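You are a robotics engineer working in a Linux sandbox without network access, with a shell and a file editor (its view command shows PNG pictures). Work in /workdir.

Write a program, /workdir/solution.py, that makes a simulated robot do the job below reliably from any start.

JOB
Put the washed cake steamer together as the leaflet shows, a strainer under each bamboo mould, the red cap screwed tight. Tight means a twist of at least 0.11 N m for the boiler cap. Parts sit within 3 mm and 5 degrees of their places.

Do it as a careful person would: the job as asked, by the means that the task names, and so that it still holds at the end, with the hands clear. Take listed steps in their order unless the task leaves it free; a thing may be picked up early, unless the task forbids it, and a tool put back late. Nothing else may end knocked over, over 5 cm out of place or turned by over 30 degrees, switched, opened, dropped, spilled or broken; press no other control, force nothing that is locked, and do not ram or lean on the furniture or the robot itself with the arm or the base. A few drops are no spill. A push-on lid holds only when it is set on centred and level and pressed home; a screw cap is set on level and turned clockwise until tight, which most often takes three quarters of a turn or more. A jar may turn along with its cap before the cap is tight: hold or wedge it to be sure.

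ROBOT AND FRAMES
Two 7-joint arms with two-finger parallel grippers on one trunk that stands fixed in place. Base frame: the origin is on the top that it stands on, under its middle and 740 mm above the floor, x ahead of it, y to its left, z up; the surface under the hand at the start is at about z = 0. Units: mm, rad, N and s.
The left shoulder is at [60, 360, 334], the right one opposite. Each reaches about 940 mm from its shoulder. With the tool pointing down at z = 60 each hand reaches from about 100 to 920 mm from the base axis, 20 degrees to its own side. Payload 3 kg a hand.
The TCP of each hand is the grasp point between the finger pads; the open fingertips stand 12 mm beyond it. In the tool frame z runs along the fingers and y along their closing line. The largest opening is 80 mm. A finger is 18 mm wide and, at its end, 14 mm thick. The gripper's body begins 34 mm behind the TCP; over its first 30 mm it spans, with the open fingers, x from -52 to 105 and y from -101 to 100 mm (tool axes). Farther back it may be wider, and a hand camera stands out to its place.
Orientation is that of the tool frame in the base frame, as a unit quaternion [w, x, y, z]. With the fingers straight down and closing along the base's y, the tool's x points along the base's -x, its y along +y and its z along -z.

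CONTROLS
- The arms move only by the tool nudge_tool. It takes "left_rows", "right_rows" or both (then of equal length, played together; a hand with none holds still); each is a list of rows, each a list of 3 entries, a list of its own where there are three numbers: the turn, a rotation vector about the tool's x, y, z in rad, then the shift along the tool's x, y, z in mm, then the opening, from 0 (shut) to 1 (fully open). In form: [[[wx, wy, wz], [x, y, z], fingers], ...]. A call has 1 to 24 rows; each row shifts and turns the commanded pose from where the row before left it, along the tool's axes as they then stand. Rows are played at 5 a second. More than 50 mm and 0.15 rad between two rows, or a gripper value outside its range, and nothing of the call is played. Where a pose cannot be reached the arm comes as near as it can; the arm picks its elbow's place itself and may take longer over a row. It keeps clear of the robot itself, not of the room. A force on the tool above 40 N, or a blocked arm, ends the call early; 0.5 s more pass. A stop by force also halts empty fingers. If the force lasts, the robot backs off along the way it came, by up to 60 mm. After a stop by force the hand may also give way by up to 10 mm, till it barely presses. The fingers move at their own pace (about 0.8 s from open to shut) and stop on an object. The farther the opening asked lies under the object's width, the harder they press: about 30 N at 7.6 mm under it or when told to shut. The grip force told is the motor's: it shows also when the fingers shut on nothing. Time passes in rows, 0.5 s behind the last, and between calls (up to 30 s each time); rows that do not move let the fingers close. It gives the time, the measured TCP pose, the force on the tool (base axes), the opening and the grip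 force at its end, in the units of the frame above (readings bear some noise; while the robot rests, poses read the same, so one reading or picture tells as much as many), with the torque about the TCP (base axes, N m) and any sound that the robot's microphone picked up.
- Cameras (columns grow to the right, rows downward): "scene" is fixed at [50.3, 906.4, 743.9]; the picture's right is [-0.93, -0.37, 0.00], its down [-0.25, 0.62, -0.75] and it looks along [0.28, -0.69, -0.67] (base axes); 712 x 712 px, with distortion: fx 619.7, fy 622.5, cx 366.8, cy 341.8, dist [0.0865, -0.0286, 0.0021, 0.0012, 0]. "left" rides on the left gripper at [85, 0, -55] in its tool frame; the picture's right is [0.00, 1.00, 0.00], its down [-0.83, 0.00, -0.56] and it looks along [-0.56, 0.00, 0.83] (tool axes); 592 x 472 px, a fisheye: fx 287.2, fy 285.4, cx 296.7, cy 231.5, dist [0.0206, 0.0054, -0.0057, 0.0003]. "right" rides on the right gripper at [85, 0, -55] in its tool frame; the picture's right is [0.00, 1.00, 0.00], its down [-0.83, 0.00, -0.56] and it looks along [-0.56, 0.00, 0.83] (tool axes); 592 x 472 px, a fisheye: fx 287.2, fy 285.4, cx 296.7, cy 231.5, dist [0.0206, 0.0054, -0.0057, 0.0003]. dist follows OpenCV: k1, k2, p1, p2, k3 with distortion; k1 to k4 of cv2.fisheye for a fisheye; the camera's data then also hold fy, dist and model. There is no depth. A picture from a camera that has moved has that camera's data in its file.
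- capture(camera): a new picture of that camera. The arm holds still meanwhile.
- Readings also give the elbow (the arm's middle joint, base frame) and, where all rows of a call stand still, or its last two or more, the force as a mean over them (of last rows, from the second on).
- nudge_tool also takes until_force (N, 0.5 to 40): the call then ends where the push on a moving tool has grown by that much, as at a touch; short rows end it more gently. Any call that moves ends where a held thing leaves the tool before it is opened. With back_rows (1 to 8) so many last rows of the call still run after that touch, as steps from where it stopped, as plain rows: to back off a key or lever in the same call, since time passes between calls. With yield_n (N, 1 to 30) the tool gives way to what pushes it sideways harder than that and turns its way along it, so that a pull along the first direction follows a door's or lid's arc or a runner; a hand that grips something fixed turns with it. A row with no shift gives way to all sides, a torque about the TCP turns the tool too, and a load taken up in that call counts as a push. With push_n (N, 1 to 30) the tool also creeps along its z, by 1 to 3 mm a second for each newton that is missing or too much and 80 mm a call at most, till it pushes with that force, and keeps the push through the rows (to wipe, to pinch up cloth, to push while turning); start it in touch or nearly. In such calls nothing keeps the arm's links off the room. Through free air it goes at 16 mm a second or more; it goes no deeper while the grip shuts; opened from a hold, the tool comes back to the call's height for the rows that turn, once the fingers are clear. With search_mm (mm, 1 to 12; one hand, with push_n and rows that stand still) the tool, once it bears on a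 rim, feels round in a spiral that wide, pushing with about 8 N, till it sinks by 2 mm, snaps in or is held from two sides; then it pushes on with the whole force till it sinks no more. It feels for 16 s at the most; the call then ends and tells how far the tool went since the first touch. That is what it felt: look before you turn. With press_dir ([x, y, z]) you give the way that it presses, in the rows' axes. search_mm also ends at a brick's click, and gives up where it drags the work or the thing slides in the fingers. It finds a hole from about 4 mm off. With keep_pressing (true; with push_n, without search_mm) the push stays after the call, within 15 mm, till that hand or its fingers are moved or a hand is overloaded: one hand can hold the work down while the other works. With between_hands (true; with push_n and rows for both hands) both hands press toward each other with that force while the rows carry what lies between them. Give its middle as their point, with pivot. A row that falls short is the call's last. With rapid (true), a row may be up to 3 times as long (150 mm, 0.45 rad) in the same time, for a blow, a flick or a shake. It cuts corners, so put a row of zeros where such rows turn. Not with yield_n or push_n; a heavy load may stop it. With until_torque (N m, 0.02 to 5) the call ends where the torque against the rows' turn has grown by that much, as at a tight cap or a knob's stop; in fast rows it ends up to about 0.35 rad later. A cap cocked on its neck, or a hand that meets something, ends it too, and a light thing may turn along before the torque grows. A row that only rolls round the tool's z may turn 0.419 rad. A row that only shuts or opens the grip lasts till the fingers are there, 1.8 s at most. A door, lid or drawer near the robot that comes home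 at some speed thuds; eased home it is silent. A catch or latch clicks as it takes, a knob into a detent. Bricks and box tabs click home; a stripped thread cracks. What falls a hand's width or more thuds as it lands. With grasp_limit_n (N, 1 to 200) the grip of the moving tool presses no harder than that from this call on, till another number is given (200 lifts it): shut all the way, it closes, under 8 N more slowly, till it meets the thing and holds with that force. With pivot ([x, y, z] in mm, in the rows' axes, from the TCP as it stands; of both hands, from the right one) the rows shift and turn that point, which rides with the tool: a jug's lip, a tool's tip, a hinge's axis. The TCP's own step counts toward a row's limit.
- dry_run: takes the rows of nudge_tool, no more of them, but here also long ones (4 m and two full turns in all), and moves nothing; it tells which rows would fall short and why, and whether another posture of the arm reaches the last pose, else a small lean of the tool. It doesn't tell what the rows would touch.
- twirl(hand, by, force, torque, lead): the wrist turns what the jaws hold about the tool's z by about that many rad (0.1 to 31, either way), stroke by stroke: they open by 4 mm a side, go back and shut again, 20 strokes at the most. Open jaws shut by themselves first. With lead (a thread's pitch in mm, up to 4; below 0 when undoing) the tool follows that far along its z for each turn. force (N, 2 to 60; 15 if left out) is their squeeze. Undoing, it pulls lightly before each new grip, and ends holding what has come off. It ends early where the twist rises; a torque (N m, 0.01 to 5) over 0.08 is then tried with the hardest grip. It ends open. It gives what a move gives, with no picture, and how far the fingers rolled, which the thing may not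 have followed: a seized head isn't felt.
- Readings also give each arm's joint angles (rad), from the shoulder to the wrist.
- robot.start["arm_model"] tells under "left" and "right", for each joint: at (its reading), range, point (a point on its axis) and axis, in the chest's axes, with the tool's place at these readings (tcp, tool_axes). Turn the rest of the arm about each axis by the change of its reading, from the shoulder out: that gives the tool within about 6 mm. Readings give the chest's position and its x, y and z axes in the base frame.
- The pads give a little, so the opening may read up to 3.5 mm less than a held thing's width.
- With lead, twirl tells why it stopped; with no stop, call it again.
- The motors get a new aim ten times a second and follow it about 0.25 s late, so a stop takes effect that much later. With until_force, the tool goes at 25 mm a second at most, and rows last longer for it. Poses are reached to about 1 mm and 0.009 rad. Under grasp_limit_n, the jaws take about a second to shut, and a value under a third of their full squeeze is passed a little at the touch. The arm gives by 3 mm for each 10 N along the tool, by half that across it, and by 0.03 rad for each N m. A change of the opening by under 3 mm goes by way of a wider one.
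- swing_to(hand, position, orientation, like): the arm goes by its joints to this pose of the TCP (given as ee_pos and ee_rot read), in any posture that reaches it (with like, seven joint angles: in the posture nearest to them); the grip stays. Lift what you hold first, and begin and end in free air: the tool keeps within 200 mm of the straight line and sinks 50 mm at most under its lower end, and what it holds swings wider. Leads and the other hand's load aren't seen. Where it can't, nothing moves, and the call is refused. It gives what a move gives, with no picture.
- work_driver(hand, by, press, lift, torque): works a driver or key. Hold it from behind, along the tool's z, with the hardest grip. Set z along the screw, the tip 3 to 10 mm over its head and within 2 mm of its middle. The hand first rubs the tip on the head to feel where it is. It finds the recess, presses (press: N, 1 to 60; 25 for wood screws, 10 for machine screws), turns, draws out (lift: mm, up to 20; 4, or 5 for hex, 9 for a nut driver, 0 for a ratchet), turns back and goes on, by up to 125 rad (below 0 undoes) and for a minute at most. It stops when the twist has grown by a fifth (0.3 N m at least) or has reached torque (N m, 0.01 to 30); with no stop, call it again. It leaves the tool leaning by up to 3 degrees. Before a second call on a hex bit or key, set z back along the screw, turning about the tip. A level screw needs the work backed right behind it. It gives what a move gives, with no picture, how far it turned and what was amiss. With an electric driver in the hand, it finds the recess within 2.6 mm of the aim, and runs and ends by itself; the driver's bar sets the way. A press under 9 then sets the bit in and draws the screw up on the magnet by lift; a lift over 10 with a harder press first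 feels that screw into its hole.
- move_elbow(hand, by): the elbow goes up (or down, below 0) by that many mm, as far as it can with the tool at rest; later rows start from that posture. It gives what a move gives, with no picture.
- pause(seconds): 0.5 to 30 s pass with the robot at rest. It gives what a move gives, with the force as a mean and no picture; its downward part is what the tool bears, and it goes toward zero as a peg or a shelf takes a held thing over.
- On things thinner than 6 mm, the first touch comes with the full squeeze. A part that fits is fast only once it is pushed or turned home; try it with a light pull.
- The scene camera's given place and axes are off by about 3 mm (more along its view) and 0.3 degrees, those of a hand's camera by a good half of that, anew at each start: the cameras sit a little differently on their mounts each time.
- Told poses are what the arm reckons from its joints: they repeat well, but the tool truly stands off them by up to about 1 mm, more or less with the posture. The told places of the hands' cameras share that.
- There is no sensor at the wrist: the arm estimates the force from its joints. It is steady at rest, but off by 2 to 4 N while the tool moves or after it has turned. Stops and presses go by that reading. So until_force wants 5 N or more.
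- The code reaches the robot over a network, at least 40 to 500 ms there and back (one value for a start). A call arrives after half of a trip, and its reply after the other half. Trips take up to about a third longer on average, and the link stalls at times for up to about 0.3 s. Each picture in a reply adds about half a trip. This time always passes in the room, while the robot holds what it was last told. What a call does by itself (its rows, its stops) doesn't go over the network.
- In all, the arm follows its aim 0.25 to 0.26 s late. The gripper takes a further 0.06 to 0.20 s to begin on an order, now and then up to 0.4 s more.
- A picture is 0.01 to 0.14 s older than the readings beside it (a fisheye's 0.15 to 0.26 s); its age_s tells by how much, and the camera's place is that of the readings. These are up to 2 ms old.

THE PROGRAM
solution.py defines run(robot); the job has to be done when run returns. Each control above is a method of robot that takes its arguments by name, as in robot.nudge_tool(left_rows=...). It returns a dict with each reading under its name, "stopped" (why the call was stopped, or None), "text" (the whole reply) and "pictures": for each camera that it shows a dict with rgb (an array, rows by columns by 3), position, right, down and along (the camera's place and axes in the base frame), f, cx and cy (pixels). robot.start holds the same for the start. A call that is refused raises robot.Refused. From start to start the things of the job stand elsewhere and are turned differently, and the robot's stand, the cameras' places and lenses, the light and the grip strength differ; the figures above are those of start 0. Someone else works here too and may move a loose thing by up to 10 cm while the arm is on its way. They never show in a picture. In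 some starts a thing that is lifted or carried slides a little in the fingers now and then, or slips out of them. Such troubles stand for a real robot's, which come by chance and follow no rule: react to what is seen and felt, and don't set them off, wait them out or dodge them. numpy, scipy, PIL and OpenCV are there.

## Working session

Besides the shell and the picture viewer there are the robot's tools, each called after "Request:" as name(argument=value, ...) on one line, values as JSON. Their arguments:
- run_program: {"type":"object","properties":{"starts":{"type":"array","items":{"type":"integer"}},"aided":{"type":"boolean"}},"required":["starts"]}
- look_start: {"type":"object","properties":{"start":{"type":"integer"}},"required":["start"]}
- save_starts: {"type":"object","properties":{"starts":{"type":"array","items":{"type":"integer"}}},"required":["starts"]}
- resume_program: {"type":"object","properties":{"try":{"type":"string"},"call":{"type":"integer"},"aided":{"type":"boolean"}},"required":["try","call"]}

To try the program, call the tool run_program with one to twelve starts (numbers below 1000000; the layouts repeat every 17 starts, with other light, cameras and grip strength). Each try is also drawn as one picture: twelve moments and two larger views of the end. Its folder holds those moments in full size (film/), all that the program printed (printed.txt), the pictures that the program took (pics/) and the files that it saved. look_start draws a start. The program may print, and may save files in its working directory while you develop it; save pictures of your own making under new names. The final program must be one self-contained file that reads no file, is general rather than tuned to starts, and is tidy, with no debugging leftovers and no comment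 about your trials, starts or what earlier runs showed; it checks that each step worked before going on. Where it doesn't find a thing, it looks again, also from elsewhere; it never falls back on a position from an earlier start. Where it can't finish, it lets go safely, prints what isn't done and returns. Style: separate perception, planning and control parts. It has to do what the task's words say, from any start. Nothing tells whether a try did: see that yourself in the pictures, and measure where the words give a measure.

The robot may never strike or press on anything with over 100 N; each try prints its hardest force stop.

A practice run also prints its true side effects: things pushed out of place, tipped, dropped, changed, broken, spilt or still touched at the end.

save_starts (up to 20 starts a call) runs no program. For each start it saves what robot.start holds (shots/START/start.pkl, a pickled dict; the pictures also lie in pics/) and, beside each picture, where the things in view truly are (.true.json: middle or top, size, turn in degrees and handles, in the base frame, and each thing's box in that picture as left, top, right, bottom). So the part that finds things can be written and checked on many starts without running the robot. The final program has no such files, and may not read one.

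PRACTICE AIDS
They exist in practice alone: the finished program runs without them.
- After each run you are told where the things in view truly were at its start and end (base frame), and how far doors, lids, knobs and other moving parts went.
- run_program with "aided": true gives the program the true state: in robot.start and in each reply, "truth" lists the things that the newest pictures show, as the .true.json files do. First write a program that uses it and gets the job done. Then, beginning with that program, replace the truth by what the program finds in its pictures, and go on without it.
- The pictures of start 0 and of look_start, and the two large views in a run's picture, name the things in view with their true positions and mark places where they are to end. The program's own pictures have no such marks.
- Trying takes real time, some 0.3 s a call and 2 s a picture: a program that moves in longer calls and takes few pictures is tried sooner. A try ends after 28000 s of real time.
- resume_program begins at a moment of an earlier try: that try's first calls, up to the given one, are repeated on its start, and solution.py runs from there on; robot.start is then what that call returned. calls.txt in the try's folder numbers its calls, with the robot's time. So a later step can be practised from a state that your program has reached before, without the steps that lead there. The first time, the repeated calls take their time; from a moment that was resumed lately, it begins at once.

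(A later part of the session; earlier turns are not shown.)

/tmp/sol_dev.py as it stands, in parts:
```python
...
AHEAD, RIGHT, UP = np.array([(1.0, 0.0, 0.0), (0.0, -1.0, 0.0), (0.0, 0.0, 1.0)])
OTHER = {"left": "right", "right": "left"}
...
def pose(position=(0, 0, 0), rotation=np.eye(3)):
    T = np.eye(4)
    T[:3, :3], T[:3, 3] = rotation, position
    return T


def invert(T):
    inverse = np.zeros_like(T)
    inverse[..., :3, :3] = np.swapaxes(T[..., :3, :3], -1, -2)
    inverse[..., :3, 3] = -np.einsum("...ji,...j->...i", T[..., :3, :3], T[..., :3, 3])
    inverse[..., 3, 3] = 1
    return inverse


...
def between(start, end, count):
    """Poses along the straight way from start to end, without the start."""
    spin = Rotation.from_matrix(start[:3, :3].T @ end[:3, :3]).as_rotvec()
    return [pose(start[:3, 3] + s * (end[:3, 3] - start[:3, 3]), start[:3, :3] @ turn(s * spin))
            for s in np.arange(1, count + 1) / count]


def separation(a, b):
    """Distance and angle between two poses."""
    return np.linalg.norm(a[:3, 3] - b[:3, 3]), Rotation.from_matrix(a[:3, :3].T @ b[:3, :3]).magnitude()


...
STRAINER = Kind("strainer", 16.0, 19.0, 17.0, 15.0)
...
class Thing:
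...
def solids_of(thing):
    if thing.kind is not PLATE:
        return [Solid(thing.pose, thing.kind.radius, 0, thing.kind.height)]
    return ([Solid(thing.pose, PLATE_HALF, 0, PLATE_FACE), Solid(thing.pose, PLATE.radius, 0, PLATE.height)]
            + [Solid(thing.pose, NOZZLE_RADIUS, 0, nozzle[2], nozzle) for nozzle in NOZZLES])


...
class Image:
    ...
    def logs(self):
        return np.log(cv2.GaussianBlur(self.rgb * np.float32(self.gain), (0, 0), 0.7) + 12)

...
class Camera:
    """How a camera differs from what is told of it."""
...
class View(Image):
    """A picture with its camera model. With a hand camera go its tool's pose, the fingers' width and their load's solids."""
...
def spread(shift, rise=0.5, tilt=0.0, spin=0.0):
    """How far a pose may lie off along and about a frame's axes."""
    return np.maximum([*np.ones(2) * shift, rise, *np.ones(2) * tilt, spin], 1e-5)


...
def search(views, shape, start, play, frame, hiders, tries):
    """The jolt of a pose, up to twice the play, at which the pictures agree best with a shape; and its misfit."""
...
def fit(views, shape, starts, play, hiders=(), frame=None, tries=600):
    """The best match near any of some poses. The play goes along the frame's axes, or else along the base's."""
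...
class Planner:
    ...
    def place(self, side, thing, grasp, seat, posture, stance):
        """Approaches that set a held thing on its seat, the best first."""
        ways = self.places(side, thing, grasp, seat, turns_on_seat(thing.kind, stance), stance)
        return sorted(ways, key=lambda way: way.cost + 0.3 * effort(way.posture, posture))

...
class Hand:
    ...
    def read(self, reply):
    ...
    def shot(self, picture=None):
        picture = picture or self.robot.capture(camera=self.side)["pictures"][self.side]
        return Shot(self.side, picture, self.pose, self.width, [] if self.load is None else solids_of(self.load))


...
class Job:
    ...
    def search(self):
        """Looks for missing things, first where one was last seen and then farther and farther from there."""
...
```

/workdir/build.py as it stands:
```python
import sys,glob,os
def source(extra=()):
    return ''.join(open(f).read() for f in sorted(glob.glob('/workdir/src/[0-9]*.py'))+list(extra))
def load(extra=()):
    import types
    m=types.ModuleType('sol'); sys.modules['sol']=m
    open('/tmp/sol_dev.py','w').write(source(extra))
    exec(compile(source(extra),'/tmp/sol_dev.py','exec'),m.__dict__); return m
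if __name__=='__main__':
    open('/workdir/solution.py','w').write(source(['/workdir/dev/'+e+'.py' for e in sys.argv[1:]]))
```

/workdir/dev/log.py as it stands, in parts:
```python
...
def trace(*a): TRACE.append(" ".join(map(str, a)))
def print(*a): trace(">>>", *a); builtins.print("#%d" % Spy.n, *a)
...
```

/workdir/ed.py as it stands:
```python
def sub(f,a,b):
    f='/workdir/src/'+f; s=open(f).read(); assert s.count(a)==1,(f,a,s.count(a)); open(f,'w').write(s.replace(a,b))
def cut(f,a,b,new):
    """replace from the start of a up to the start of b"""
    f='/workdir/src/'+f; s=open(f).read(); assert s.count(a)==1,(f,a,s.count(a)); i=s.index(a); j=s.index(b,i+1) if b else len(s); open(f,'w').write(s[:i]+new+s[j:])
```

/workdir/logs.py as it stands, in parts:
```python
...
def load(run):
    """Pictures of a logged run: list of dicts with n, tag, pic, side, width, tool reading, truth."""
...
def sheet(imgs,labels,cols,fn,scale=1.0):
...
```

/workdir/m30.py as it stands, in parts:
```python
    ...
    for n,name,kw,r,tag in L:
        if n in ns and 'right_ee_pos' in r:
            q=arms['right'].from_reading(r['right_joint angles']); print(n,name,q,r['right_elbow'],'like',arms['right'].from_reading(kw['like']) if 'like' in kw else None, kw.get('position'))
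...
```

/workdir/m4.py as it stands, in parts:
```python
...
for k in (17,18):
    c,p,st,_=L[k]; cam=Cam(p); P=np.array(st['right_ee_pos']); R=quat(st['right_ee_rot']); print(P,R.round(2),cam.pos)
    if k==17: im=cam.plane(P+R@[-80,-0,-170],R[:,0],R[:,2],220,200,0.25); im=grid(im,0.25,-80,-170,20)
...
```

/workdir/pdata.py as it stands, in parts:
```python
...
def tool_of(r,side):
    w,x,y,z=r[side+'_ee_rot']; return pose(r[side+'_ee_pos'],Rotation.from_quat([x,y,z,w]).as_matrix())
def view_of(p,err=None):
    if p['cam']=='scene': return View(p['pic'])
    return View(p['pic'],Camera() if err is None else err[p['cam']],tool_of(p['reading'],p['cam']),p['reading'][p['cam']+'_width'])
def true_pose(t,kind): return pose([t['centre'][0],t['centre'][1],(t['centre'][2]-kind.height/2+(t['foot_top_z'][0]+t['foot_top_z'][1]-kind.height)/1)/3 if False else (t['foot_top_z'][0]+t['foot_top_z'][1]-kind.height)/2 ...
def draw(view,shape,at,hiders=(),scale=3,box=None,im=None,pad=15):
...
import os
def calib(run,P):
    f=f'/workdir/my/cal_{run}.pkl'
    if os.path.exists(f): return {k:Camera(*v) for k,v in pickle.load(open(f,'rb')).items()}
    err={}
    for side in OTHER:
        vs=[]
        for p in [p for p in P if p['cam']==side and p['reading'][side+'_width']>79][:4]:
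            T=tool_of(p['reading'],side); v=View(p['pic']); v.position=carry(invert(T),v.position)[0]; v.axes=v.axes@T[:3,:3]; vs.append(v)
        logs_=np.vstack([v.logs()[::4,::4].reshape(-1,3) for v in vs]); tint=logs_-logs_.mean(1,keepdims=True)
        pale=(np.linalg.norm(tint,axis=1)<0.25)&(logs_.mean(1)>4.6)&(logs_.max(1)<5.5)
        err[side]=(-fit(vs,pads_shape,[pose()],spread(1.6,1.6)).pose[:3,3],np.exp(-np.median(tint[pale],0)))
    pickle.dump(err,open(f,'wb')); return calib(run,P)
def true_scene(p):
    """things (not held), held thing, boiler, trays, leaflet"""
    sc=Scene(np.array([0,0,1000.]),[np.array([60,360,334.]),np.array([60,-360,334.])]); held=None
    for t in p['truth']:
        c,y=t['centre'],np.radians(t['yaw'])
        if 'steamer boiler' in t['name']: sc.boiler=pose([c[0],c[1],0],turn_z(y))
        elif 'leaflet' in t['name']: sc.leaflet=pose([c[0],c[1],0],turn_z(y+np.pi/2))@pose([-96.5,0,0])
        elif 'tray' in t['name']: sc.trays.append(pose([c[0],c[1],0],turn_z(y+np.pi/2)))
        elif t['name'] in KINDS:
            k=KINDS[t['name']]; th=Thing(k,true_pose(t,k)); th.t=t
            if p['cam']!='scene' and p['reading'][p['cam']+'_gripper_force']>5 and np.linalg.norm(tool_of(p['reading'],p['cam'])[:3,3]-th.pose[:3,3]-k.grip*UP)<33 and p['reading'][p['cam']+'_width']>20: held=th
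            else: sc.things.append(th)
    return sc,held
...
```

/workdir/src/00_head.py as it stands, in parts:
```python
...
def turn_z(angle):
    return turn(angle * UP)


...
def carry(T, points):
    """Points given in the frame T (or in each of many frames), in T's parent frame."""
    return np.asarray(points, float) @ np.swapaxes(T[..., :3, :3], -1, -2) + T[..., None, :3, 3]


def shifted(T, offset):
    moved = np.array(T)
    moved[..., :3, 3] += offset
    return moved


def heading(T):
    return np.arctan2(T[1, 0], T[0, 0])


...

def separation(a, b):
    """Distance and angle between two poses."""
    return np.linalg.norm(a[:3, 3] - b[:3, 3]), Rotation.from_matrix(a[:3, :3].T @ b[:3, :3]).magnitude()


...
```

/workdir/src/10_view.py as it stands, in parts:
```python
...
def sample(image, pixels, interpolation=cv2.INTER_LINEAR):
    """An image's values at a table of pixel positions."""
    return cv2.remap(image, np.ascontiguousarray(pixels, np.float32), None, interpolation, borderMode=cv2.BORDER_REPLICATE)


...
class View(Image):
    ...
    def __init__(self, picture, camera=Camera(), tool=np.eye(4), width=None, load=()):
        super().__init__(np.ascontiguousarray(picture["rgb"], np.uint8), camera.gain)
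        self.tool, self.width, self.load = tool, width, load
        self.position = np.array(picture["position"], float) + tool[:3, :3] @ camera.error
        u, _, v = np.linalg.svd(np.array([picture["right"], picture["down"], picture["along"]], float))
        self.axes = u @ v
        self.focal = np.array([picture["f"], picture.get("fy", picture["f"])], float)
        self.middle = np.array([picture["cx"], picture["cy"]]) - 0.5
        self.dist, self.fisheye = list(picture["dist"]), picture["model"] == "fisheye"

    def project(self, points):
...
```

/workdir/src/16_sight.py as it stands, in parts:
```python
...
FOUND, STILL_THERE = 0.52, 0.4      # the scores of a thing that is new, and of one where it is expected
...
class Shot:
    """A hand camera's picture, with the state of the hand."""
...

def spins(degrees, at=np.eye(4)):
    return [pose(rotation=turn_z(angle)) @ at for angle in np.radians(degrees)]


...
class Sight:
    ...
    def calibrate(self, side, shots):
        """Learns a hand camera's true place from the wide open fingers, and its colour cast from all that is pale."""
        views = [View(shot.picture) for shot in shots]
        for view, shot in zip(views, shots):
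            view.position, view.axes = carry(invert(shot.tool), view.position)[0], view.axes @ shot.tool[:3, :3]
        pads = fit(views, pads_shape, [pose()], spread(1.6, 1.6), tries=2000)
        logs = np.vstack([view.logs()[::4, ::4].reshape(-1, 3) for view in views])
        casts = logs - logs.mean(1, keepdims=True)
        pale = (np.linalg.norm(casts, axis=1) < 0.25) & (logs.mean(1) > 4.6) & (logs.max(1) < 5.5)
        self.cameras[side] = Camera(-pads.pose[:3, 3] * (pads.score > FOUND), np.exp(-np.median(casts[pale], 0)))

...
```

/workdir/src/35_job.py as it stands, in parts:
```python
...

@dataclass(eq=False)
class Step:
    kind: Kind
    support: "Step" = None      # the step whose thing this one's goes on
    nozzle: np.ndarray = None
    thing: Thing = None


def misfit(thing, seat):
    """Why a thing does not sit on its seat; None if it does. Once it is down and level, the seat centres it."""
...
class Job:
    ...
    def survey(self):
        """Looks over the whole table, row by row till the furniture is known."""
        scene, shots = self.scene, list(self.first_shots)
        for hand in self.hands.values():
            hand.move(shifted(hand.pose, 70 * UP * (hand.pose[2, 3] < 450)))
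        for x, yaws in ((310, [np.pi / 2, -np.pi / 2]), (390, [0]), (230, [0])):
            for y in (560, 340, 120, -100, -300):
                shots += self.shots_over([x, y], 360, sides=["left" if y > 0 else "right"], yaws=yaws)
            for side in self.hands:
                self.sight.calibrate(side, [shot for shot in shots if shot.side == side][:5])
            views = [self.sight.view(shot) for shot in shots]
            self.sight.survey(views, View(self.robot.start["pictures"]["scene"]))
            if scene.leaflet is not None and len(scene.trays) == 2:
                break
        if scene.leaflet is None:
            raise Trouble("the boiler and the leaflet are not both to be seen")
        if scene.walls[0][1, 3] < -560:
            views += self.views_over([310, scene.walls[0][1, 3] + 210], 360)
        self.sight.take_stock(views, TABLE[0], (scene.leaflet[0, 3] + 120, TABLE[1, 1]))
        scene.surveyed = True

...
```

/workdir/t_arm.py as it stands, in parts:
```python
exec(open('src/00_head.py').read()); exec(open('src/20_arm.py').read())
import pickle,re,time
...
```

View /workdir/my/a.png

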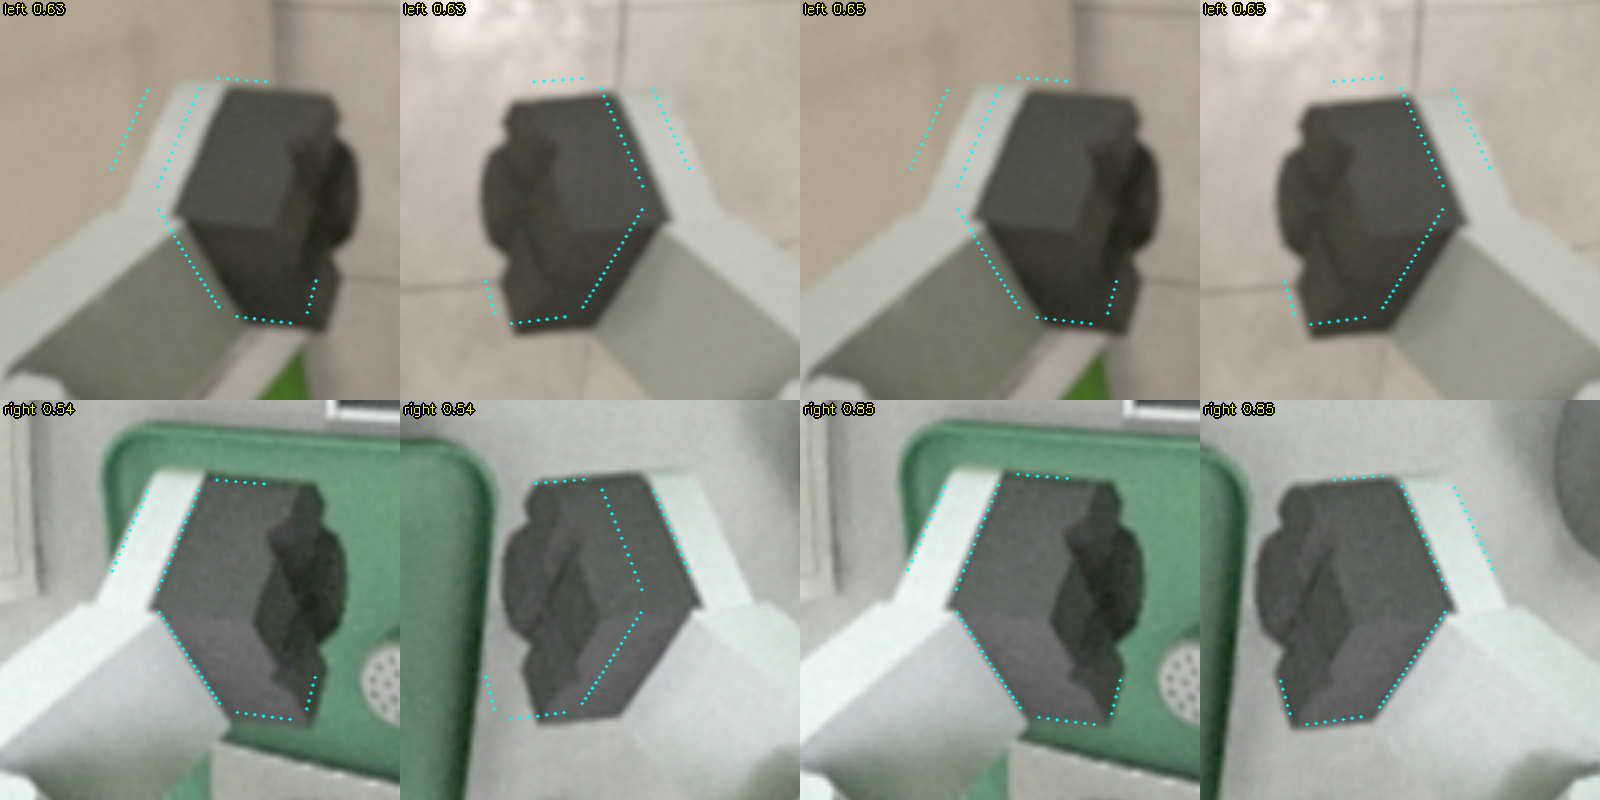

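```bash
cd /workdir && cat > q5.py <<'E'
from pdata import *
for run in sys.argv[1:]:
    st,P=logs.load(run)
    mount={}; D={}
    for p in P:
        if p['cam']=='scene': continue
        v=View(p['pic']); C=pose(v.position,v.axes.T); T=tool_of(p['reading'],p['cam'])
        if p['n']==0: mount[p['cam']]=invert(T)@C; print(run,p['cam'],mount[p['cam']][:3,3],np.degrees(Rotation.from_matrix(mount[p['cam']][:3,:3]).as_euler('xyz'))); continue
        d,a=separation(C@invert(mount[p['cam']]),T)
        D.setdefault(p['tag'],[]).append((d,np.degrees(a),p['pic'].get('age_s',0)))
    for k,v in D.items(): v=np.array(v); print('   ',k,len(v),'mean',v.mean(0),'max',v.max(0))
print({k:v for k,v in P[-1]['pic'].items() if k!='rgb'})
import pickle
L=pickle.load(open(f'runs/{run}/log.pkl','rb'))
print([ {k:v for k,v in l[3].items() if k!='pictures'} for l in L if l[1]=='capture'][0])
E
export OMP_NUM_THREADS=1 OPENBLAS_NUM_THREADS=1; python3 q5.py 017_start80 017_start78
```

```text
017_start80 right [ 84.7  -0.4 -55. ] [-34.06   0.    89.96]
017_start80 left [ 85.9   0.5 -54.8] [-34.1   -0.03  89.95]
    attempt/work/survey 5 mean [1.36 0.25 0.19] max [2.08 0.34 0.2 ]
    work/survey/views_over 1 mean [0.46 0.13 0.19] max [0.46 0.13 0.19]
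    work/search/views_over 1 mean [0.88 0.37 0.18] max [0.88 0.37 0.18]
    work/do/take 22 mean [0.9  0.18 0.18] max [2.38 0.32 0.2 ]
    do/fit_on/bring 11 mean [0.87 0.17 0.18] max [2.08 0.32 0.2 ]
    do/fit_on/over_seat 40 mean [0.98 0.2  0.17] max [2.36 0.35 0.2 ]
    do/fit_on/release 22 mean [0.95 0.21 0.18] max [2.35 0.36 0.2 ]
    attempt/work/screw 3 mean [1.38 0.18 0.18] max [2.02 0.27 0.19]
    do/measure_boiler/views_over 4 mean [0.77 0.22 0.17] max [0.89 0.27 0.18]
    do/put_aside/take 2 mean [1.16 0.21 0.19] max [1.28 0.23 0.2 ]
    put_aside/set_down/bring 1 mean [1.35 0.18 0.18] max [1.35 0.18 0.18]
    do/put_aside/set_down 1 mean [2.44 0.56 0.19] max [2.44 0.56 0.19]
    put_aside/set_down/release 2 mean [2.32 0.32 0.19] max [2.46 0.33 0.2 ]
    inspect/measure_boiler/views_over 2 mean [1.47 0.27 0.18] max [2.14 0.29 0.2 ]
017_start78 right [ 85.81   0.37 -54.33] [-34.36   0.03  89.9 ]
017_start78 left [ 84.    0.  -54.9] [-34.29   0.06  89.9 ]
    attempt/work/survey 5 mean [1.43 0.18 0.21] max [1.99 0.25 0.23]
    work/do/take 22 mean [1.5  0.16 0.21] max [2.81 0.26 0.23]
    do/fit_on/bring 11 mean [1.31 0.17 0.21] max [2.6  0.26 0.23]
    do/fit_on/over_seat 36 mean [1.41 0.18 0.21] max [2.56 0.53 0.24]
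    do/fit_on/release 22 mean [1.46 0.17 0.21] max [2.66 0.3  0.23]
    attempt/work/screw 3 mean [2.39 0.26 0.2 ] max [2.71 0.28 0.22]
    do/measure_boiler/views_over 2 mean [0.97 0.27 0.21] max [1.05 0.3  0.21]
    inspect/measure_boiler/views_over 2 mean [1.72 0.17 0.21] max [2.34 0.18 0.23]
{'position': array([335.2,  25.4, 310.1]), 'right': array([ 1.,  0., -0.]), 'down': array([ 0.  , -1.  , -0.01]), 'along': array([-0.  ,  0.01, -1.  ]), 'f': 287.2, 'cx': 296.7, 'cy': 231.5, 'fy': 285.4, 'dist': array([ 0.02,  0.01, -0.01,  0.  ]), 'model': 'fisheye', 'age_s': 0.192}
{'stopped': None, 'text': 'taken', 'taken': ''}
```

```bash
cd /workdir && cat > q5.py <<'E'
from pdata import *
for run in sys.argv[1:]:
    st,P=logs.load(run)
    D={}
    for p in P:
        if p['cam']=='scene': continue
        v=View(p['pic']); C=pose(v.position,v.axes.T); T=tool_of(p['reading'],p['cam']); M=invert(T)@C
        D.setdefault(p['cam'],[]).append([*M[:3,3],*np.degrees(Rotation.from_matrix(M[:3,:3]).as_euler('xyz'))])
    for k,v in D.items(): v=np.array(v); print(run,k,len(v),'first',v[0],'median',np.median(v,0),'sd',v.std(0))
print(np.array(D['right'])[:25])
print(repr(P[-1]['pic']['position'].tolist()),P[-1]['pic']['right'].tolist(),P[-1]['pic']['along'].tolist())
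print(P[1]['pic']['position'].tolist(),P[1]['pic']['right'].tolist(),st['right_ee_pos'],st['right_ee_rot'])
E
export OMP_NUM_THREADS=1 OPENBLAS_NUM_THREADS=1; python3 q5.py 017_start80 017_start78 017_start79 017_start81 017_start83; cat start0/pics/000_left.json
```

```text
017_start80 right 72 first [ 84.7   -0.4  -55.   -34.06   0.    89.96] median [ 84.81  -0.22 -54.78 -34.14   0.01  90.  ] sd [0.52 0.37 0.24 0.1  0.13 0.05]
017_start80 left 47 first [ 85.9    0.5  -54.8  -34.1   -0.03  89.95] median [ 84.58  -0.22 -54.91 -34.31   0.01  89.98] sd [0.7  0.59 0.32 0.13 0.11 0.09]
017_start78 right 46 first [ 85.81   0.37 -54.33 -34.36   0.03  89.9 ] median [ 85.17   0.37 -54.77 -34.25  -0.04  89.87] sd [0.72 0.41 0.25 0.07 0.13 0.07]
017_start78 left 59 first [ 84.     0.   -54.9  -34.29   0.06  89.9 ] median [ 85.29   0.55 -54.94 -34.17  -0.    89.86] sd [0.84 0.89 0.37 0.09 0.07 0.05]
017_start79 right 71 first [ 85.5   -0.17 -55.   -34.24   0.03  90.07] median [ 85.38   0.07 -54.71 -34.27   0.04  90.11] sd [0.27 0.46 0.22 0.06 0.08 0.06]
017_start79 left 24 first [ 84.3    0.37 -54.9  -34.29   0.04  90.08] median [ 84.41   0.26 -55.09 -34.29   0.07  90.12] sd [0.51 0.43 0.32 0.07 0.07 0.07]
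017_start81 right 46 first [ 85.5    0.5  -54.8  -34.25  -0.06  90.  ] median [ 84.92   0.22 -54.81 -34.22   0.01  90.05] sd [0.39 0.39 0.38 0.1  0.07 0.06]
017_start81 left 56 first [ 84.59  -0.7  -54.77 -34.23  -0.04  90.01] median [ 85.16   0.01 -54.83 -34.23  -0.01  90.04] sd [0.63 0.54 0.38 0.08 0.07 0.07]
017_start83 right 46 first [ 85.6    0.4  -55.2  -34.2    0.02  90.  ] median [ 85.36   0.32 -54.73 -34.23   0.02  89.98] sd [0.33 0.3  0.29 0.08 0.06 0.07]
017_start83 left 48 first [ 84.31  -0.2  -54.83 -34.31   0.    90.02] median [ 85.46   0.47 -54.97 -34.21   0.01  89.95] sd [0.56 0.55 0.28 0.07 0.06 0.05]
[[ 85.6    0.4  -55.2  -34.2    0.02  90.  ]
 [ 84.98   0.4  -55.08 -34.42  -0.06  90.09]
 [ 84.91   0.31 -55.19 -34.22  -0.    89.96]
 [ 85.02   0.69 -55.15 -34.25  -0.02  90.01]
 [ 85.15  -0.66 -54.97 -34.21  -0.08  89.8 ]
 [ 85.45   0.26 -54.53 -34.26   0.09  89.93]
 [ 85.36   0.14 -54.73 -34.25   0.09  89.92]
 [ 85.63   0.66 -54.64 -34.22   0.01  90.06]
 [ 85.35   0.72 -54.89 -34.25   0.07  89.97]
 [ 85.71   0.32 -54.79 -34.27   0.06  89.91]
 [ 85.52   0.19 -54.79 -34.25   0.07  89.92]
 [ 85.41   0.28 -54.79 -34.24   0.05  89.9 ]
 [ 85.62   0.21 -54.69 -34.26   0.06  89.9 ]
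 [ 85.59   0.   -54.44 -34.23   0.03  89.93]
 [ 85.55   0.1  -54.76 -34.23   0.05  90.02]
 [ 85.77   0.11 -54.7  -34.24   0.06  90.03]
 [ 85.52   0.18 -54.37 -34.18   0.04  90.03]
 [ 85.09   0.25 -54.71 -34.2   -0.05  90.05]
 [ 85.6    0.44 -54.46 -34.18   0.04  89.9 ]
 [ 85.23   0.67 -54.67 -34.22  -0.03  90.03]
 [ 85.64   0.32 -54.72 -34.27   0.05  89.93]
 [ 85.18   0.17 -54.32 -34.6    0.18  89.81]
 [ 85.06   0.64 -55.   -34.15  -0.02  90.04]
 [ 84.62   0.55 -54.6  -34.15   0.02  90.04]
 [ 86.25   0.6  -54.52 -34.3   -0.01  89.9 ]]
[333.6, 23.7, 309.6] [1.0, 0.0019, -0.0021] [-0.0021, 0.0039, -1.0]
[425.2, -293.8, 333.5] [-0.0, 1.0, 0.0003] [510.8, -294.2, 278.3] [0.0, 0.0, 1.0, 0.0]
{"position": [474.4, 42.6, 415.7], "right": [-0.0003, 1.0, 0.0017], "down": [0.8266, -0.0007, 0.5628], "along": [0.5628, 0.0015, -0.8266], "f": 287.2, "cx": 296.7, "cy": 231.5, "fy": 285.4, "dist": [0.0206, 0.0054, -0.0057, 0.0003], "model": "fisheye", "age_s": 0.231}
```

```bash
cd /workdir && cat > q6.py <<'E'
from pdata import *
import re
res={'pic':[],'read':[],'mean':[]}
for run in sys.argv[1:]:
    st,P=logs.load(run); P=[p for p in P if p['cam']!='scene']
    def campose(p): v=View(p['pic']); return pose(v.position,v.axes.T)
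    mount={};cams={}
    for side in OTHER:
        Ms=np.array([invert(tool_of(p['reading'],side))@campose(p) for p in P if p['cam']==side])
        mount[side]=pose([85,0,-55],Rotation.from_euler('xyz',[-34.23,0,90],degrees=True).as_matrix())
        views=[View(p['pic']) for p in P[:7] if p['cam']==side]
        for v in views: v.position,v.axes=mount[side][:3,3],mount[side][:3,:3].T
        b=fit(views, pads_shape, [pose(c) for c in itertools.product((-3,0,3),repeat=3)], spread(1.5, 1.5), tries=300)
        cams[side]=Camera(-b.pose[:3,3]); print(run,side,b.pose[:3,3],'%.2f'%b.score)
    tr=open(f'runs/{run}/trace.txt').read().split('\n'); n=None; groups=[]; byn={p['n']:p for p in P}
    for l in tr:
        m=re.match(r'\s+#(\d+) ',l)
        if m: n=int(m[1])
        if 'fit_on/bring/look' in l: groups.append([])
        m=re.search(r'locate_seat nozzle_shape \[\s*(\S+)\s+(\S+)\s+([^\]]+)',l)
        if m: groups[-1].append((n,pose([float(x) for x in m.groups()])))
    for g in groups:
        if len(g)<3: continue
        for how in res:
            out=[]
            for n,at in g[:3]:
                p=byn[n]; side=p['cam']; T=tool_of(p['reading'],side); C=campose(p)
                if how=='read': C=T@mount[side]
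                if how=='mean': C=between(C,T@mount[side],2)[0]
                pic=dict(p['pic'],position=C[:3,3],right=C[:3,0],down=C[:3,1],along=C[:3,2])
                v=View(pic,cams[side],C@invert(mount[side]),p['reading'][side+'_width'],solids_of(Thing(STRAINER,pose(T[:3,3]-17*UP))))
                at[2,3]=86.5
                m=fit([v],nozzle_shape,[at],spread(2,0.01),tries=500); out.append(m.pose[:2,3])
            res[how].append(np.array(out)-np.mean(out,0))
for k,v in res.items(): print(k,np.sqrt((np.array(v)**2).sum(-1).mean(0)))
E
export OMP_NUM_THREADS=1 OPENBLAS_NUM_THREADS=1; python3 q6.py 017_start80 017_start78 017_start79 017_start81 017_start83
```

```text
017_start80 left [ 0.82  1.7  -1.1 ] 0.90
017_start80 right [ 2.08  1.3  -5.33] 0.86
017_start78 left [-1.86 -0.64  0.64] 0.93
017_start78 right [-0.62  0.11  1.06] 0.91
017_start79 left [ 1.83  1.33 -0.6 ] 0.91
017_start79 right [ 0.37 -1.52 -0.29] 0.87
017_start81 left [-0.44 -0.05  0.49] 0.90
017_start81 right [ 2.55  1.29 -1.04] 0.87
017_start83 left [-0.32  0.4  -1.47] 0.95
017_start83 right [-2.5   0.83 -0.2 ] 0.88
pic [0.34 0.34 0.33]
read [0.35 0.29 0.35]
mean [0.28 0.25 0.31]
```

```bash
cd /workdir && grep -n "Camera\|View(" dev/*.py fake.py src/*.py | grep -v TopView; cat dev/truthsight.py; sed -n 330,505p src/25_plan.py
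```

```text
dev/aided.py:10:        v = View(picture, side, width); v.truth = picture["truth"]; return v
src/10_view.py:54:class Camera:
src/10_view.py:60:class View(Image):
src/10_view.py:63:    def __init__(self, picture, camera=Camera(), tool=np.eye(4), width=None, load=()):
src/16_sight.py:62:        self.cameras = {side: Camera() for side in OTHER}
src/16_sight.py:65:        return View(shot.picture, self.cameras[shot.side], shot.tool, shot.width, shot.load)
src/16_sight.py:69:        views = [View(shot.picture) for shot in shots]
src/16_sight.py:76:        self.cameras[side] = Camera(-pads.pose[:3, 3] * (pads.score > FOUND), np.exp(-np.median(casts[pale], 0)))
src/35_job.py:121:            self.sight.survey(views, View(self.robot.start["pictures"]["scene"]))


# ---------------------------------------------------------------- stand-in for perception with the kinematic fake
class Sight:
    def __init__(self, scene): self.scene = scene
    def view(self, shot):
        class V: pass
        v = V(); v.fake = shot.picture["fake"]; v.position = carry(shot.tool, HAND_CAMERA)[0]; v.tool = shot.tool; return v
    def calibrate(self, *a): pass
    def survey(self, views, o):
        sc, f = self.scene, views[0].fake
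        sc.boiler, sc.leaflet, sc.trays, sc.walls = f.boiler, f.leaflet, f.trays, f.walls
    def take_stock(self, views, low, high):
        for t in views[0].fake.things:
            if self.scene.missing(t.kind) and (t.middle[:2] > low).all() and (t.middle[:2] < high).all() and not any(np.linalg.norm(o.middle - t.middle) < 15 for o in self.scene.things):
                self.scene.things.append(Thing(t.kind, t.pose.copy()))
    def locate(self, views, thing, play=None):
        for t in views[0].fake.things:
            if t.kind is thing.kind and np.linalg.norm(t.middle - thing.middle) < 9 and t.quarters == thing.quarters:
                axis = t.pose[:3, 2] * np.sign(t.pose[:3, 2] @ thing.pose[:3, 2]); thing.pose = pose(t.middle - axis * t.kind.height / 2, thing.pose[:3, :3] @ aligned(axis @ thing.pose[:3, :3])) if t.kind is not PLATE else t.pose.copy(); return True
        return False
    def find_on_seat(self, *a): return None
    def locate_plate(self, *a): return True
    def locate_boiler(self, *a): return True
    def in_hand(self, view, kind, grasp): return grasp
    def locate_seat(self, views, thing, guess, support): return guess
View = lambda *a: None
        styles = itertools.product((0, 10, -10, 20, 30), [0], [0])
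    else:
        styles = itertools.product((0, 8, -8, 16, -16, -23, -29, 24, 32, 39, 46, 51), (0, -5, 5), (0, 4))
    for pitch, ahead, higher in styles:
        grasp = pose([ahead, 0, kind.grip + higher], downward(0, np.radians(pitch)))
        yield Grip(grasp, spun(grasp, YAWS), pose(), max(0.035 * pitch, -0.05 * pitch) + 0.14 * abs(ahead) + 0.15 * higher)


def fallen_grips(thing):
    """Grips that turn a fallen thing by about a quarter, as the hand leans one way to take it and the other to let go.

    As a last choice a lying thing is only carried to where there is room for that, by its sides or by its ends.
    The fingers may meet a lying thing askew.
    """
    kind, lying = thing.kind, thing.quarters == 1
    spin = pose(rotation=turn_z(heading(invert(thing.pose) @ settled(thing, 0)) * lying))
    level = (spin @ invert(tipped(kind, thing.quarters * np.pi / 2)))[:3, :3]       # the ground's axes in its frame
    least = 80 if kind is MOULD else 58 if lying else 75
    pitches = (-48, -42, -29, -23, -16, -8, 0, 24, 32, 39, 46, 51, 61, 69)
    styles = [(first, np.pi * (second > first), abs(first - second), (kind.grip if lying else -1) * UP)
              for first, second in itertools.permutations(pitches, 2) if least <= abs(first - second) < 90]
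    if lying:
        pitches, middle = (0, -16, -29, 16, 32, 46), kind.height / 2 * UP
        points = [middle, middle - 18 * UP, middle + 18 * UP] if kind is MOULD else [middle]
        styles += itertools.product(pitches, (0, np.pi), [0], points)
        styles += itertools.product(pitches, (np.pi / 2, -np.pi / 2), [0], [middle + (kind.radius - 7) * level[:, 2]])
    for pitch, yaw, angle, point in styles:
        grasp, pivot = pose(point, level @ downward(yaw, np.radians(pitch))), pose(point, level)
        stance = tipped(kind, thing.quarters * np.pi / 2 - np.radians(angle)) @ invert(spin)
        cost = 0.06 * (90 - angle) + 0.02 * abs(pitch) + 3 * is_endwise(grasp)
        yield Grip(grasp, pivot @ spun(invert(pivot) @ grasp, [0] if lying else YAWS), stance, cost)
        if lying and opening_for(kind, grasp) < FULL_OPENING:
            yield Grip(grasp, pivot @ spun(invert(pivot) @ grasp, (-0.3, -0.15, 0.15, 0.3)), stance, cost + 2)


def turns_on_seat(kind, stance):
    """The angles by which a thing may be turned on its seat. One that stays lying points about along the seat's x."""
    if kind is PLATE:
        return np.array([0, np.pi])
    return YAWS[np.abs(wrap(YAWS)) < 0.6] if abs(stance[2, 2]) < 0.01 else YAWS


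class Planner:
    """Chooses arms, grasps and ways in the scene as it is known."""

    def __init__(self, scene, arms):
        self.scene, self.arms = scene, arms
        self.rng = np.random.default_rng(0)
        self.rest = {side: self.resting_posture(arm) for side, arm in arms.items()}

    @staticmethod
    def resting_posture(arm):
        """Upright over the arm's own foot, where it is least in the other one's way."""
        _, postures = arm.postures(pose(arm.shoulder + [320, 0, 266], downward(0, 0.5))[None], 200)
        return postures[np.argmin(np.abs(postures[:, [0, 2]]).sum(1))]

    def space(self, side, width, margins, thing=None, grasp=None, other_posture=None):
        """The space of one arm beside the other at rest. A thing with a grasp is carried; one without is worked on."""
        other = self.arms[OTHER[side]]
        other_bulk = bulk(other, self.rest[other.side] if other_posture is None else other_posture)
        load = None if grasp is None else load_balls(thing.kind, grasp)
        no_load_in = []
        if load is not None and thing.kind is CAP:
            no_load_in = [Solid(self.scene.boiler, (95, BOILER_HALF[1] - 5), 0, 2000, (-45, 0))]
        return Space(self.arms[side], solids_in(self.scene, thing), other_bulk, width, margins, load, no_load_in)

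    def spaces(self, side, margins, thing, grasp):
        """The spaces for the three legs of an approach to where a thing is gripped or set down."""
        width = opening_for(thing.kind, grasp)
        return (self.space(side, width, margins, thing), self.space(side, width, HOVER, thing, grasp),
                self.space(side, width, TRAVEL, thing, grasp))

    def places(self, side, thing, grasp, seat, angles, stance):
        """Approaches that bring a thing, held by that grasp, to a stance on its seat, turned by any of the angles."""
        aside = 0 if thing.kind is PLATE else 25 + 45 * max(grasp[2, 0], 0)
        return approaches(*self.spaces(side, SEATING, thing, grasp), seat @ spun(stance @ grasp, angles), aside)

    def pick(self, thing, seat, postures, avoid=()):
        """The best approach to grip a thing such that the same arm can then set it on the seat; None if none."""
        best, best_cost = None, np.inf
        work = cache(lambda side, width: self.space(side, width, WORK, thing))
        grips = sorted(fallen_grips(thing) if thing.quarters else upright_grips(thing.kind), key=lambda grip: grip.cost)
        least_rest = 0.9        # what any approach costs besides its grip and its tightness
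        for grip, side in itertools.product(grips, self.arms):
            if grip.cost + tightness(Space.AMPLE) + least_rest > best_cost:
                break
            targets = thing.pose @ grip.tools
            room = work(side, opening_for(thing.kind, grip.grasp)).room_of_tool(targets)
            worth = np.flatnonzero((room > 0) & (grip.cost + tightness(room) + least_rest < best_cost))
            picks = approaches(*self.spaces(side, WORK, thing, grip.grasp), targets[worth])
            picks = [way for way in picks if grip.cost + way.cost < best_cost
                     and not any(side == s and effort(way.posture, q) < 0.4 for s, q in avoid)]
            angles = YAWS if thing.kind is PLATE else turns_on_seat(thing.kind, grip.stance)[::2]
            places = picks and self.places(side, thing, grip.grasp, seat, angles, grip.stance)
            if not places:
                continue
            starts, ends = (np.array([way.posture for way in ways]) for ways in (picks, places))
            onward = 0.2 * effort(starts[:, None], ends[None]) + 0.4 * np.array([way.cost for way in places])
            if thing.kind is PLATE:
                mismatch = YAWS[[worth[way.choice] for way in picks], None] - YAWS[[way.choice for way in places]]
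                onward[np.abs(wrap(mismatch, np.pi)) > 0.01] = np.inf
            cost = grip.cost + np.array([way.cost for way in picks]) + 0.12 * effort(starts, postures[side])
            cost += onward.min(1) - 0.4
            if cost.min() < best_cost:
                best, best_cost = replace(picks[cost.argmin()], grip=grip), cost.min()
                if thing.quarters == 2:
                    best.grip = replace(grip, stance=grip.stance @ grip.grasp @ invert(grip.tools[worth[best.choice]]))
        return best

    def place(self, side, thing, grasp, seat, posture, stance):
        """Approaches that set a held thing on its seat, the best first."""
        ways = self.places(side, thing, grasp, seat, turns_on_seat(thing.kind, stance), stance)
        return sorted(ways, key=lambda way: way.cost + 0.3 * effort(way.posture, posture))

    def hindrance(self, thing, seat, postures):
        """A loose neighbour without which the thing could be gripped, or None."""
        everything = self.scene.things
        distance = {other: np.linalg.norm(other.pose[:2, 3] - thing.pose[:2, 3]) for other in everything
                    if other is not thing and not other.fitted and other.kind is not PLATE}
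        try:
            for other in sorted(distance, key=distance.get)[:3]:
                self.scene.things = [each for each in everything if each is not other]
                if distance[other] < 250 and self.pick(thing, seat, postures):
                    return other
        finally:
            self.scene.things = everything
        return None

    def free_spots(self, thing, away_from=None):
        """Some places where a small thing can stand with room all round, in easy reach; with x where a hand can lean best."""
        x, y = np.meshgrid(np.arange(250, 480, 10.0), np.arange(-520, 521, 10.0))
        points = np.column_stack([x.ravel(), y.ravel(), np.full(x.size, 10.0)])
        room = np.full(len(points), 110.0)
        for solid in solids_in(self.scene, thing):
            room = np.minimum(room, solid.distance(points) * (2.2 if solid.half[-1] < TRAY_RIM else 1))
        if away_from is not None:
            room = np.minimum(room, 0.5 * np.linalg.norm(points[:, :2] - away_from.pose[:2, 3], axis=1))
        on_tray = np.array([self.scene.ground(point) for point in points]) > 0
        worth = room + 30 * on_tray - 0.15 * np.abs(points[:, 0] - 390) - 0.05 * np.abs(points[:, 1] - thing.pose[1, 3])
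        for _ in range(4):
            best = worth.argmax()
            x, y, _ = points[best]
            worth[np.linalg.norm(points - points[best], axis=1) < 90] = -np.inf
            if room[best] > thing.kind.height / 2 + 15:
                spots = shifted(spun(pose(), YAWS[::2]), [x, y, self.scene.ground(points[best])])
                space = self.space("left" if y > 0 else "right", FULL_OPENING, HOVER, thing)
                yield spots[sum(space.room_of_tool(spots @ pose(40 * UP, downward(0, pitch))) for pitch in (0.8, 0.4, -0.4)).argmax()]

    def screwing(self, cap, postures):
        """The best approach to the cap from straight above."""
        grasp = pose([0, 0, CAP.grip], downward(0))
        targets = shifted(spun(grasp, YAWS), cap.pose[:3, 3])
        ways = [way for side in self.arms for way in approaches(*self.spaces(side, SEATING, cap, grasp), targets)]
        return min(ways, default=None, key=lambda way: way.cost + 0.3 * effort(way.posture, postures[way.side]))

    def lookouts(self, point, height, postures, sides=("left", "right"), yaws=YAWS[::4]):
        """Arms and postures that hold a camera over a point, looking down; the best first."""
        found = []
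        for side in sides:
            arm, space = self.arms[side], self.space(side, 80, TRAVEL)
            tools = np.array([pose(np.append(point[:2], height), downward(yaw, pitch)) @ pose(-HAND_CAMERA)
                              for yaw in yaws for pitch in (0.6, 0.3)])
            number, q = arm.postures(tools, 48)
            if len(q):
                room = space.room(q)
                cost = (awkwardness(arm, q) + tightness(room) + 0.3 * effort(q, postures[side]) + 0.7 * (number % 2)
                        + np.where((room > 0) & (arm.slack(q) > 0.08), 0, np.inf))
                found += [(cost[k], side, q[k]) for k in np.argsort(cost)[:20:5] if np.isfinite(cost[k])]
        return [(side, q) for _, side, q in sorted(found, key=lambda entry: entry[0])]

    def can_follow(self, side, posture, poses, width, thing, margins=WORK):
        """Whether the arm gets straight through these poses with nearly all of its margins left."""
        arm = self.arms[side]
        corners = [arm.tool_pose(posture), *poses]
        path, short = arm.track(posture, [step for a, b in zip(corners, corners[1:]) for step in between(a, b, 5)])
        return short < 1.5 and self.space(side, width, margins, thing).room(path).min() > -1.5
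```

```bash
cd /workdir && cp -r src probes/src_v4 && python3 - <<'E'
from ed import *
sub('00_head.py','''def separation(a, b):''','''def mean_pose(poses):
    poses = np.array(poses)
    return pose(poses[:, :3, 3].mean(0), Rotation.from_matrix(poses[:, :3, :3]).mean().as_matrix())


def separation(a, b):''')
cut('10_view.py','''@dataclass
class Camera:''','''        self.focal = ''','''def told_place(picture):
    """The pose of the camera that took a picture, as it is told."""
    u, _, v = np.linalg.svd(np.array([picture["right"], picture["down"], picture["along"]], float))
    return pose(picture["position"], (u @ v).T)


class View(Image):
    """A picture with its camera model. With a hand camera go its tool's pose, the fingers' width and their load's solids."""

    def __init__(self, picture, place, gain=(1, 1, 1), tool=None, width=None, load=()):
        super().__init__(np.ascontiguousarray(picture["rgb"], np.uint8), gain)
        self.position, self.axes = place[:3, 3], place[:3, :3].T
        self.tool, self.width, self.load = tool, width, load
''')
sub('16_sight.py','''def spins(degrees''','''@dataclass
class Camera:
    """What is learnt about a hand's camera."""
    told: np.ndarray        # its pose in the tool frame, as told and as it truly is
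    true: np.ndarray
    gain: np.ndarray        # takes out its colour cast


def spins(degrees''')
cut('16_sight.py','''        self.cameras = {side''','''        logs = np.vstack''','''        self.cameras = {}

    def view(self, shot):
        camera = self.cameras[shot.side]
        tool = mean_pose([shot.tool, told_place(shot.picture) @ invert(camera.told)])
        return View(shot.picture, tool @ camera.true, camera.gain, tool, shot.width, shot.load)

    def calibrate(self, side, shots):
        """Learns a hand camera's true place from the wide open fingers, and its colour cast from all that is pale."""
        told = mean_pose([invert(shot.tool) @ told_place(shot.picture) for shot in shots])
        views = [View(shot.picture, told) for shot in shots]
        starts = [pose(offset) for offset in itertools.product((0, -4, 4), repeat=3)]
        pads = fit(views, pads_shape, starts, spread(1.5, 1.5), tries=400)
''')
sub('16_sight.py','''        self.cameras[side] = Camera(-pads.pose[:3, 3] * (pads.score > FOUND), np.exp(-np.median(casts[pale], 0)))''',
'''        true = shifted(told, -pads.pose[:3, 3] * (pads.score > FOUND))
        self.cameras[side] = Camera(told, true, np.exp(-np.median(casts[pale], 0)))''')
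sub('35_job.py','''            self.sight.survey(views, View(self.robot.start["pictures"]["scene"]))''','''            self.sight.survey(views, View(overview, told_place(overview)))''')
sub('35_job.py','''        scene, shots = self.scene, list(self.first_shots)
''','''        scene, shots, overview = self.scene, list(self.first_shots), self.robot.start["pictures"]["scene"]
''')
s=open('dev/truthsight.py').read().replace("View = lambda *a: None","View = told_place = lambda *a: None"); open('dev/truthsight.py','w').write(s)
s=open('pdata.py').read()
i=s.index('def view_of'); j=s.index('def true_pose')
s=s[:i]+'''def shot_of(p): return Shot(p['cam'],p['pic'],tool_of(p['reading'],p['cam']),p['reading'][p['cam']+'_width'],[])
def view_of(p,cams):
    if p['cam']=='scene': return View(p['pic'],told_place(p['pic']))
    si=Sight(None); si.cameras=cams; return si.view(shot_of(p))
'''+s[j:]
i=s.index('def calib'); j=s.index('def true_scene')
s=s[:i]+'''def calib(run,P):
    f=f'/workdir/my/cal2_{run}.pkl'
    if os.path.exists(f): return {k:Camera(*v) for k,v in pickle.load(open(f,'rb')).items()}
    si=Sight(None); shots=[shot_of(p) for p in P if p['cam']!='scene' and (p['n']==0 or 'survey' in p['tag'])]
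    for side in OTHER: si.calibrate(side,[s for s in shots if s.side==side][:5])
    pickle.dump({k:(c.told,c.true,c.gain) for k,c in si.cameras.items()},open(f,'wb')); return calib(run,P)
'''+s[j:]
open('pdata.py','w').write(s)
E
cat > q7.py <<'E'
from pdata import *
import re
ims=[]; prof={}
for run in sys.argv[1:]:
    st,P=logs.load(run); cams=calib(run,P)
    print(run,{k:(c.true-c.told)[:3,3] for k,c in cams.items()})
    tr=open(f'runs/{run}/trace.txt').read()
    m=re.search(r'locate_boiler boiler_shape \[\s*(\S+)\s+(\S+)',tr)
    if not m: continue
    B=pose([float(m[1]),float(m[2]),0],turn_z(-np.pi/2))
    ns=[int(x) for x in re.findall(r'#(\d+) t0 measure_boiler',tr)][:-2]
    for p in P:
        if p['n'] in ns[:2]:
            v=view_of(p,cams)
            m=fit([v],boiler_shape,[B],spread(4,3,spin=0.015),tries=2000)
            print('   ',p['n'],p['cam'],m.pose[:3,3],'yaw %.2f s %.2f'%(np.degrees(heading(m.pose)),m.score))
            at=pose(m.pose[:3,3]*[1,1,0],m.pose[:3,:3])
            x,y=np.meshgrid(np.arange(-145,145,0.33),np.arange(-90,90,0.33))
            g=carry(at,np.dstack([x,y,0*x+95]).reshape(-1,3))
            ims.append(sample(v.rgb,v.project(g).reshape(*x.shape,2),cv2.INTER_CUBIC))
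            grey=ims[-1].mean(2); ys=y[:,0]; xs=x[0]
            py=np.abs(np.gradient(np.log(grey[:,(xs>-80)&(xs<40)].mean(1)+12))); px=np.abs(np.gradient(np.log(grey[np.abs(ys)<25].mean(0)+12)))
            def peaks(t,p,lo,hi):
                k=[i for i in range(1,len(p)-1) if lo<t[i]<hi and p[i]>p[i-1] and p[i]>=p[i+1] and p[i]>0.012]
                return ' '.join('%.1f(%d)'%(t[i],p[i]*300) for i in k)
            print('        y-',peaks(ys,py,-86,-74),'| y+',peaks(ys,py,74,86),'| x-',peaks(xs,px,-141,-128),'| deck',peaks(xs,px,57,68),'| x+',peaks(xs,px,128,141))
logs.sheet(ims[:4],range(4),2,'my/a.png')
E
export OMP_NUM_THREADS=1 OPENBLAS_NUM_THREADS=1; time python3 q7.py 017_start{78,80,79,81,83} 015_start6{2,4} 014_start53
```

```text
017_start78 {'left': array([ 2.15,  0.3 , -0.78]), 'right': array([ 0.59, -0.85, -1.3 ])}
    59 right [334.38  23.7   -3.11] yaw -90.17 s 0.92
        y- -78.8(20) -77.8(16) -75.8(54) -74.5(7) | y+ 76.0(9) 77.3(72) 79.3(25) 80.6(7) 81.9(3) 85.2(4) | x- -139.4(3) -135.1(47) -132.5(23) -130.8(7) | deck 59.6(28) 61.3(91) | x+ 128.6(3) 129.9(37) 130.9(74) 132.5(55) 134.2(6)
    62 right [334.47  25.09  -5.22] yaw -89.84 s 0.90
        y- -81.1(19) -79.8(18) -77.8(60) -76.5(8) | y+ 74.0(12) 75.3(105) 77.6(49) 79.0(15) | x- -140.4(3) -138.1(3) -136.7(4) -134.4(53) -132.1(59) -130.1(10) | deck 60.3(44) 61.3(78) 63.2(5) | x+ 129.2(4) 130.6(29) 132.9(28)
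017_start80 {'left': array([-1.06, -1.59,  1.13]), 'right': array([-2.29, -1.09,  5.07])}
    68 right [ 335.75 -174.98   -4.23] yaw -90.55 s 0.85
        y- -80.8(22) -78.1(62) -76.5(5) | y+ 75.3(55) 77.3(24) 79.0(5) | x- -135.4(24) -132.5(41) -130.5(3) | deck 59.9(11) 61.3(52) | x+ 128.9(6) 130.6(29) 133.2(48)
    71 right [ 335.05 -175.7    -1.72] yaw -90.14 s 0.83
        y- -78.5(26) -76.5(65) -74.8(7) | y+ 75.0(7) 76.6(63) 78.6(29) 80.3(5) | x-  | deck 60.6(20) 61.9(41) | x+ 129.2(5) 131.2(26) 134.2(35)
017_start79 {'left': array([-1.6 , -1.24,  0.59]), 'right': array([-0.72,  1.45,  0.02])}
    67 right [ 337.11 -174.85   -3.9 ] yaw -90.47 s 0.89
        y- -81.8(6) -80.1(24) -78.1(83) -76.5(10) | y+ 74.0(8) 75.7(65) 78.0(32) 79.3(10) | x- -140.4(5) -135.1(42) -132.8(80) -130.8(15) | deck 59.6(13) 61.3(68) 63.6(7) | x+ 129.9(14) 130.9(57) 133.5(64) 135.5(13) 136.5(15)
017_start81 {'left': array([ 0.61,  0.02, -0.63]), 'right': array([-2.65, -1.53,  1.  ])}
    89 right [ 332.74 -176.62   -4.86] yaw -90.35 s 0.81
        y- -77.5(11) -74.8(47) | y+ 78.0(45) 80.9(14) | x- -135.1(23) -132.1(43) -129.5(4) | deck 59.3(6) 61.3(43) | x+ 129.6(4) 131.5(17) 134.2(32)
017_start83 {'left': array([ 0.62, -0.43,  1.37]), 'right': array([ 2.39, -1.15,  0.43])}
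    58 right [334.26  23.64  -3.81] yaw -90.90 s 0.88
        y- -80.8(14) -79.4(30) -77.8(69) -76.5(8) | y+ 74.3(14) 75.7(89) 77.6(38) 79.0(9) 82.6(4) | x- -135.4(25) -133.8(9) -132.5(37) -131.1(10) | deck 59.9(22) 61.6(81) 62.9(5) | x+ 129.2(21) 130.6(53) 132.5(58) 134.2(6)
    61 right [334.02  22.28  -5.19] yaw -90.71 s 0.87
        y- -81.1(16) -79.8(32) -77.8(86) -76.5(10) | y+ 74.0(15) 75.7(100) 77.6(42) 79.0(10) | x- -136.4(6) -134.4(67) -131.8(79) -130.8(15) | deck 59.6(36) 60.9(68) 62.6(8) | x+ 129.9(4) 130.9(13) 132.2(17)
015_start62 {'left': array([-0.28, -0.39,  1.25]), 'right': array([ 2.13,  1.42, -0.06])}
    77 right [ 333.87 -175.93   -4.12] yaw -89.78 s 0.87
        y- -77.8(17) -75.5(60) | y+ 76.3(6) 78.0(53) 80.6(22) 82.6(4) | x- -135.4(31) -132.5(56) -130.8(10) | deck 59.6(19) 61.3(64) 63.6(4) | x+ 129.2(8) 131.2(33) 133.9(60) 135.8(13) 136.8(13)
015_start64 {'left': array([-0.87, -0.51,  1.55]), 'right': array([ 2.14,  0.48, -2.36])}
    68 right [ 334.59 -175.32   -4.1 ] yaw -90.69 s 0.91
        y- -84.1(6) -82.1(4) -80.1(28) -78.1(96) -76.8(15) | y+ 74.0(10) 75.7(73) 78.0(31) 79.6(5) 82.9(3) | x- -136.4(3) -134.4(34) -132.8(91) -131.5(11) -130.8(8) | deck 59.9(46) 61.3(77) 62.9(4) | x+ 128.6(4) 129.9(40) 130.9(72) 133.2(73) 135.2(11)
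014_start53 {'left': array([-1.65, -0.75,  0.74]), 'right': array([-0.56, -1.78,  1.17])}
    86 right [332.95 -75.62  -4.82] yaw -90.25 s 0.85
        y- -79.1(5) -77.8(12) -75.2(47) | y+ 77.6(51) 80.3(14) | x- -135.1(7) -132.1(15) | deck 58.0(4) 59.6(8) 61.6(42) | x+ 129.2(3) 131.2(20) 133.9(34)
    88 right [333.21 -74.97  -4.8 ] yaw -90.39 s 0.82
        y- -79.4(4) -77.8(15) -75.2(46) | y+ 76.0(3) 78.0(49) 80.6(19) 82.3(4) | x- -135.4(35) -131.8(43) -129.8(3) | deck 59.6(7) 61.3(22) 63.2(3) | x+ 130.6(15) 133.5(18)
real	0m46.762s
user	0m40.695s
sys	0m0.479s
```

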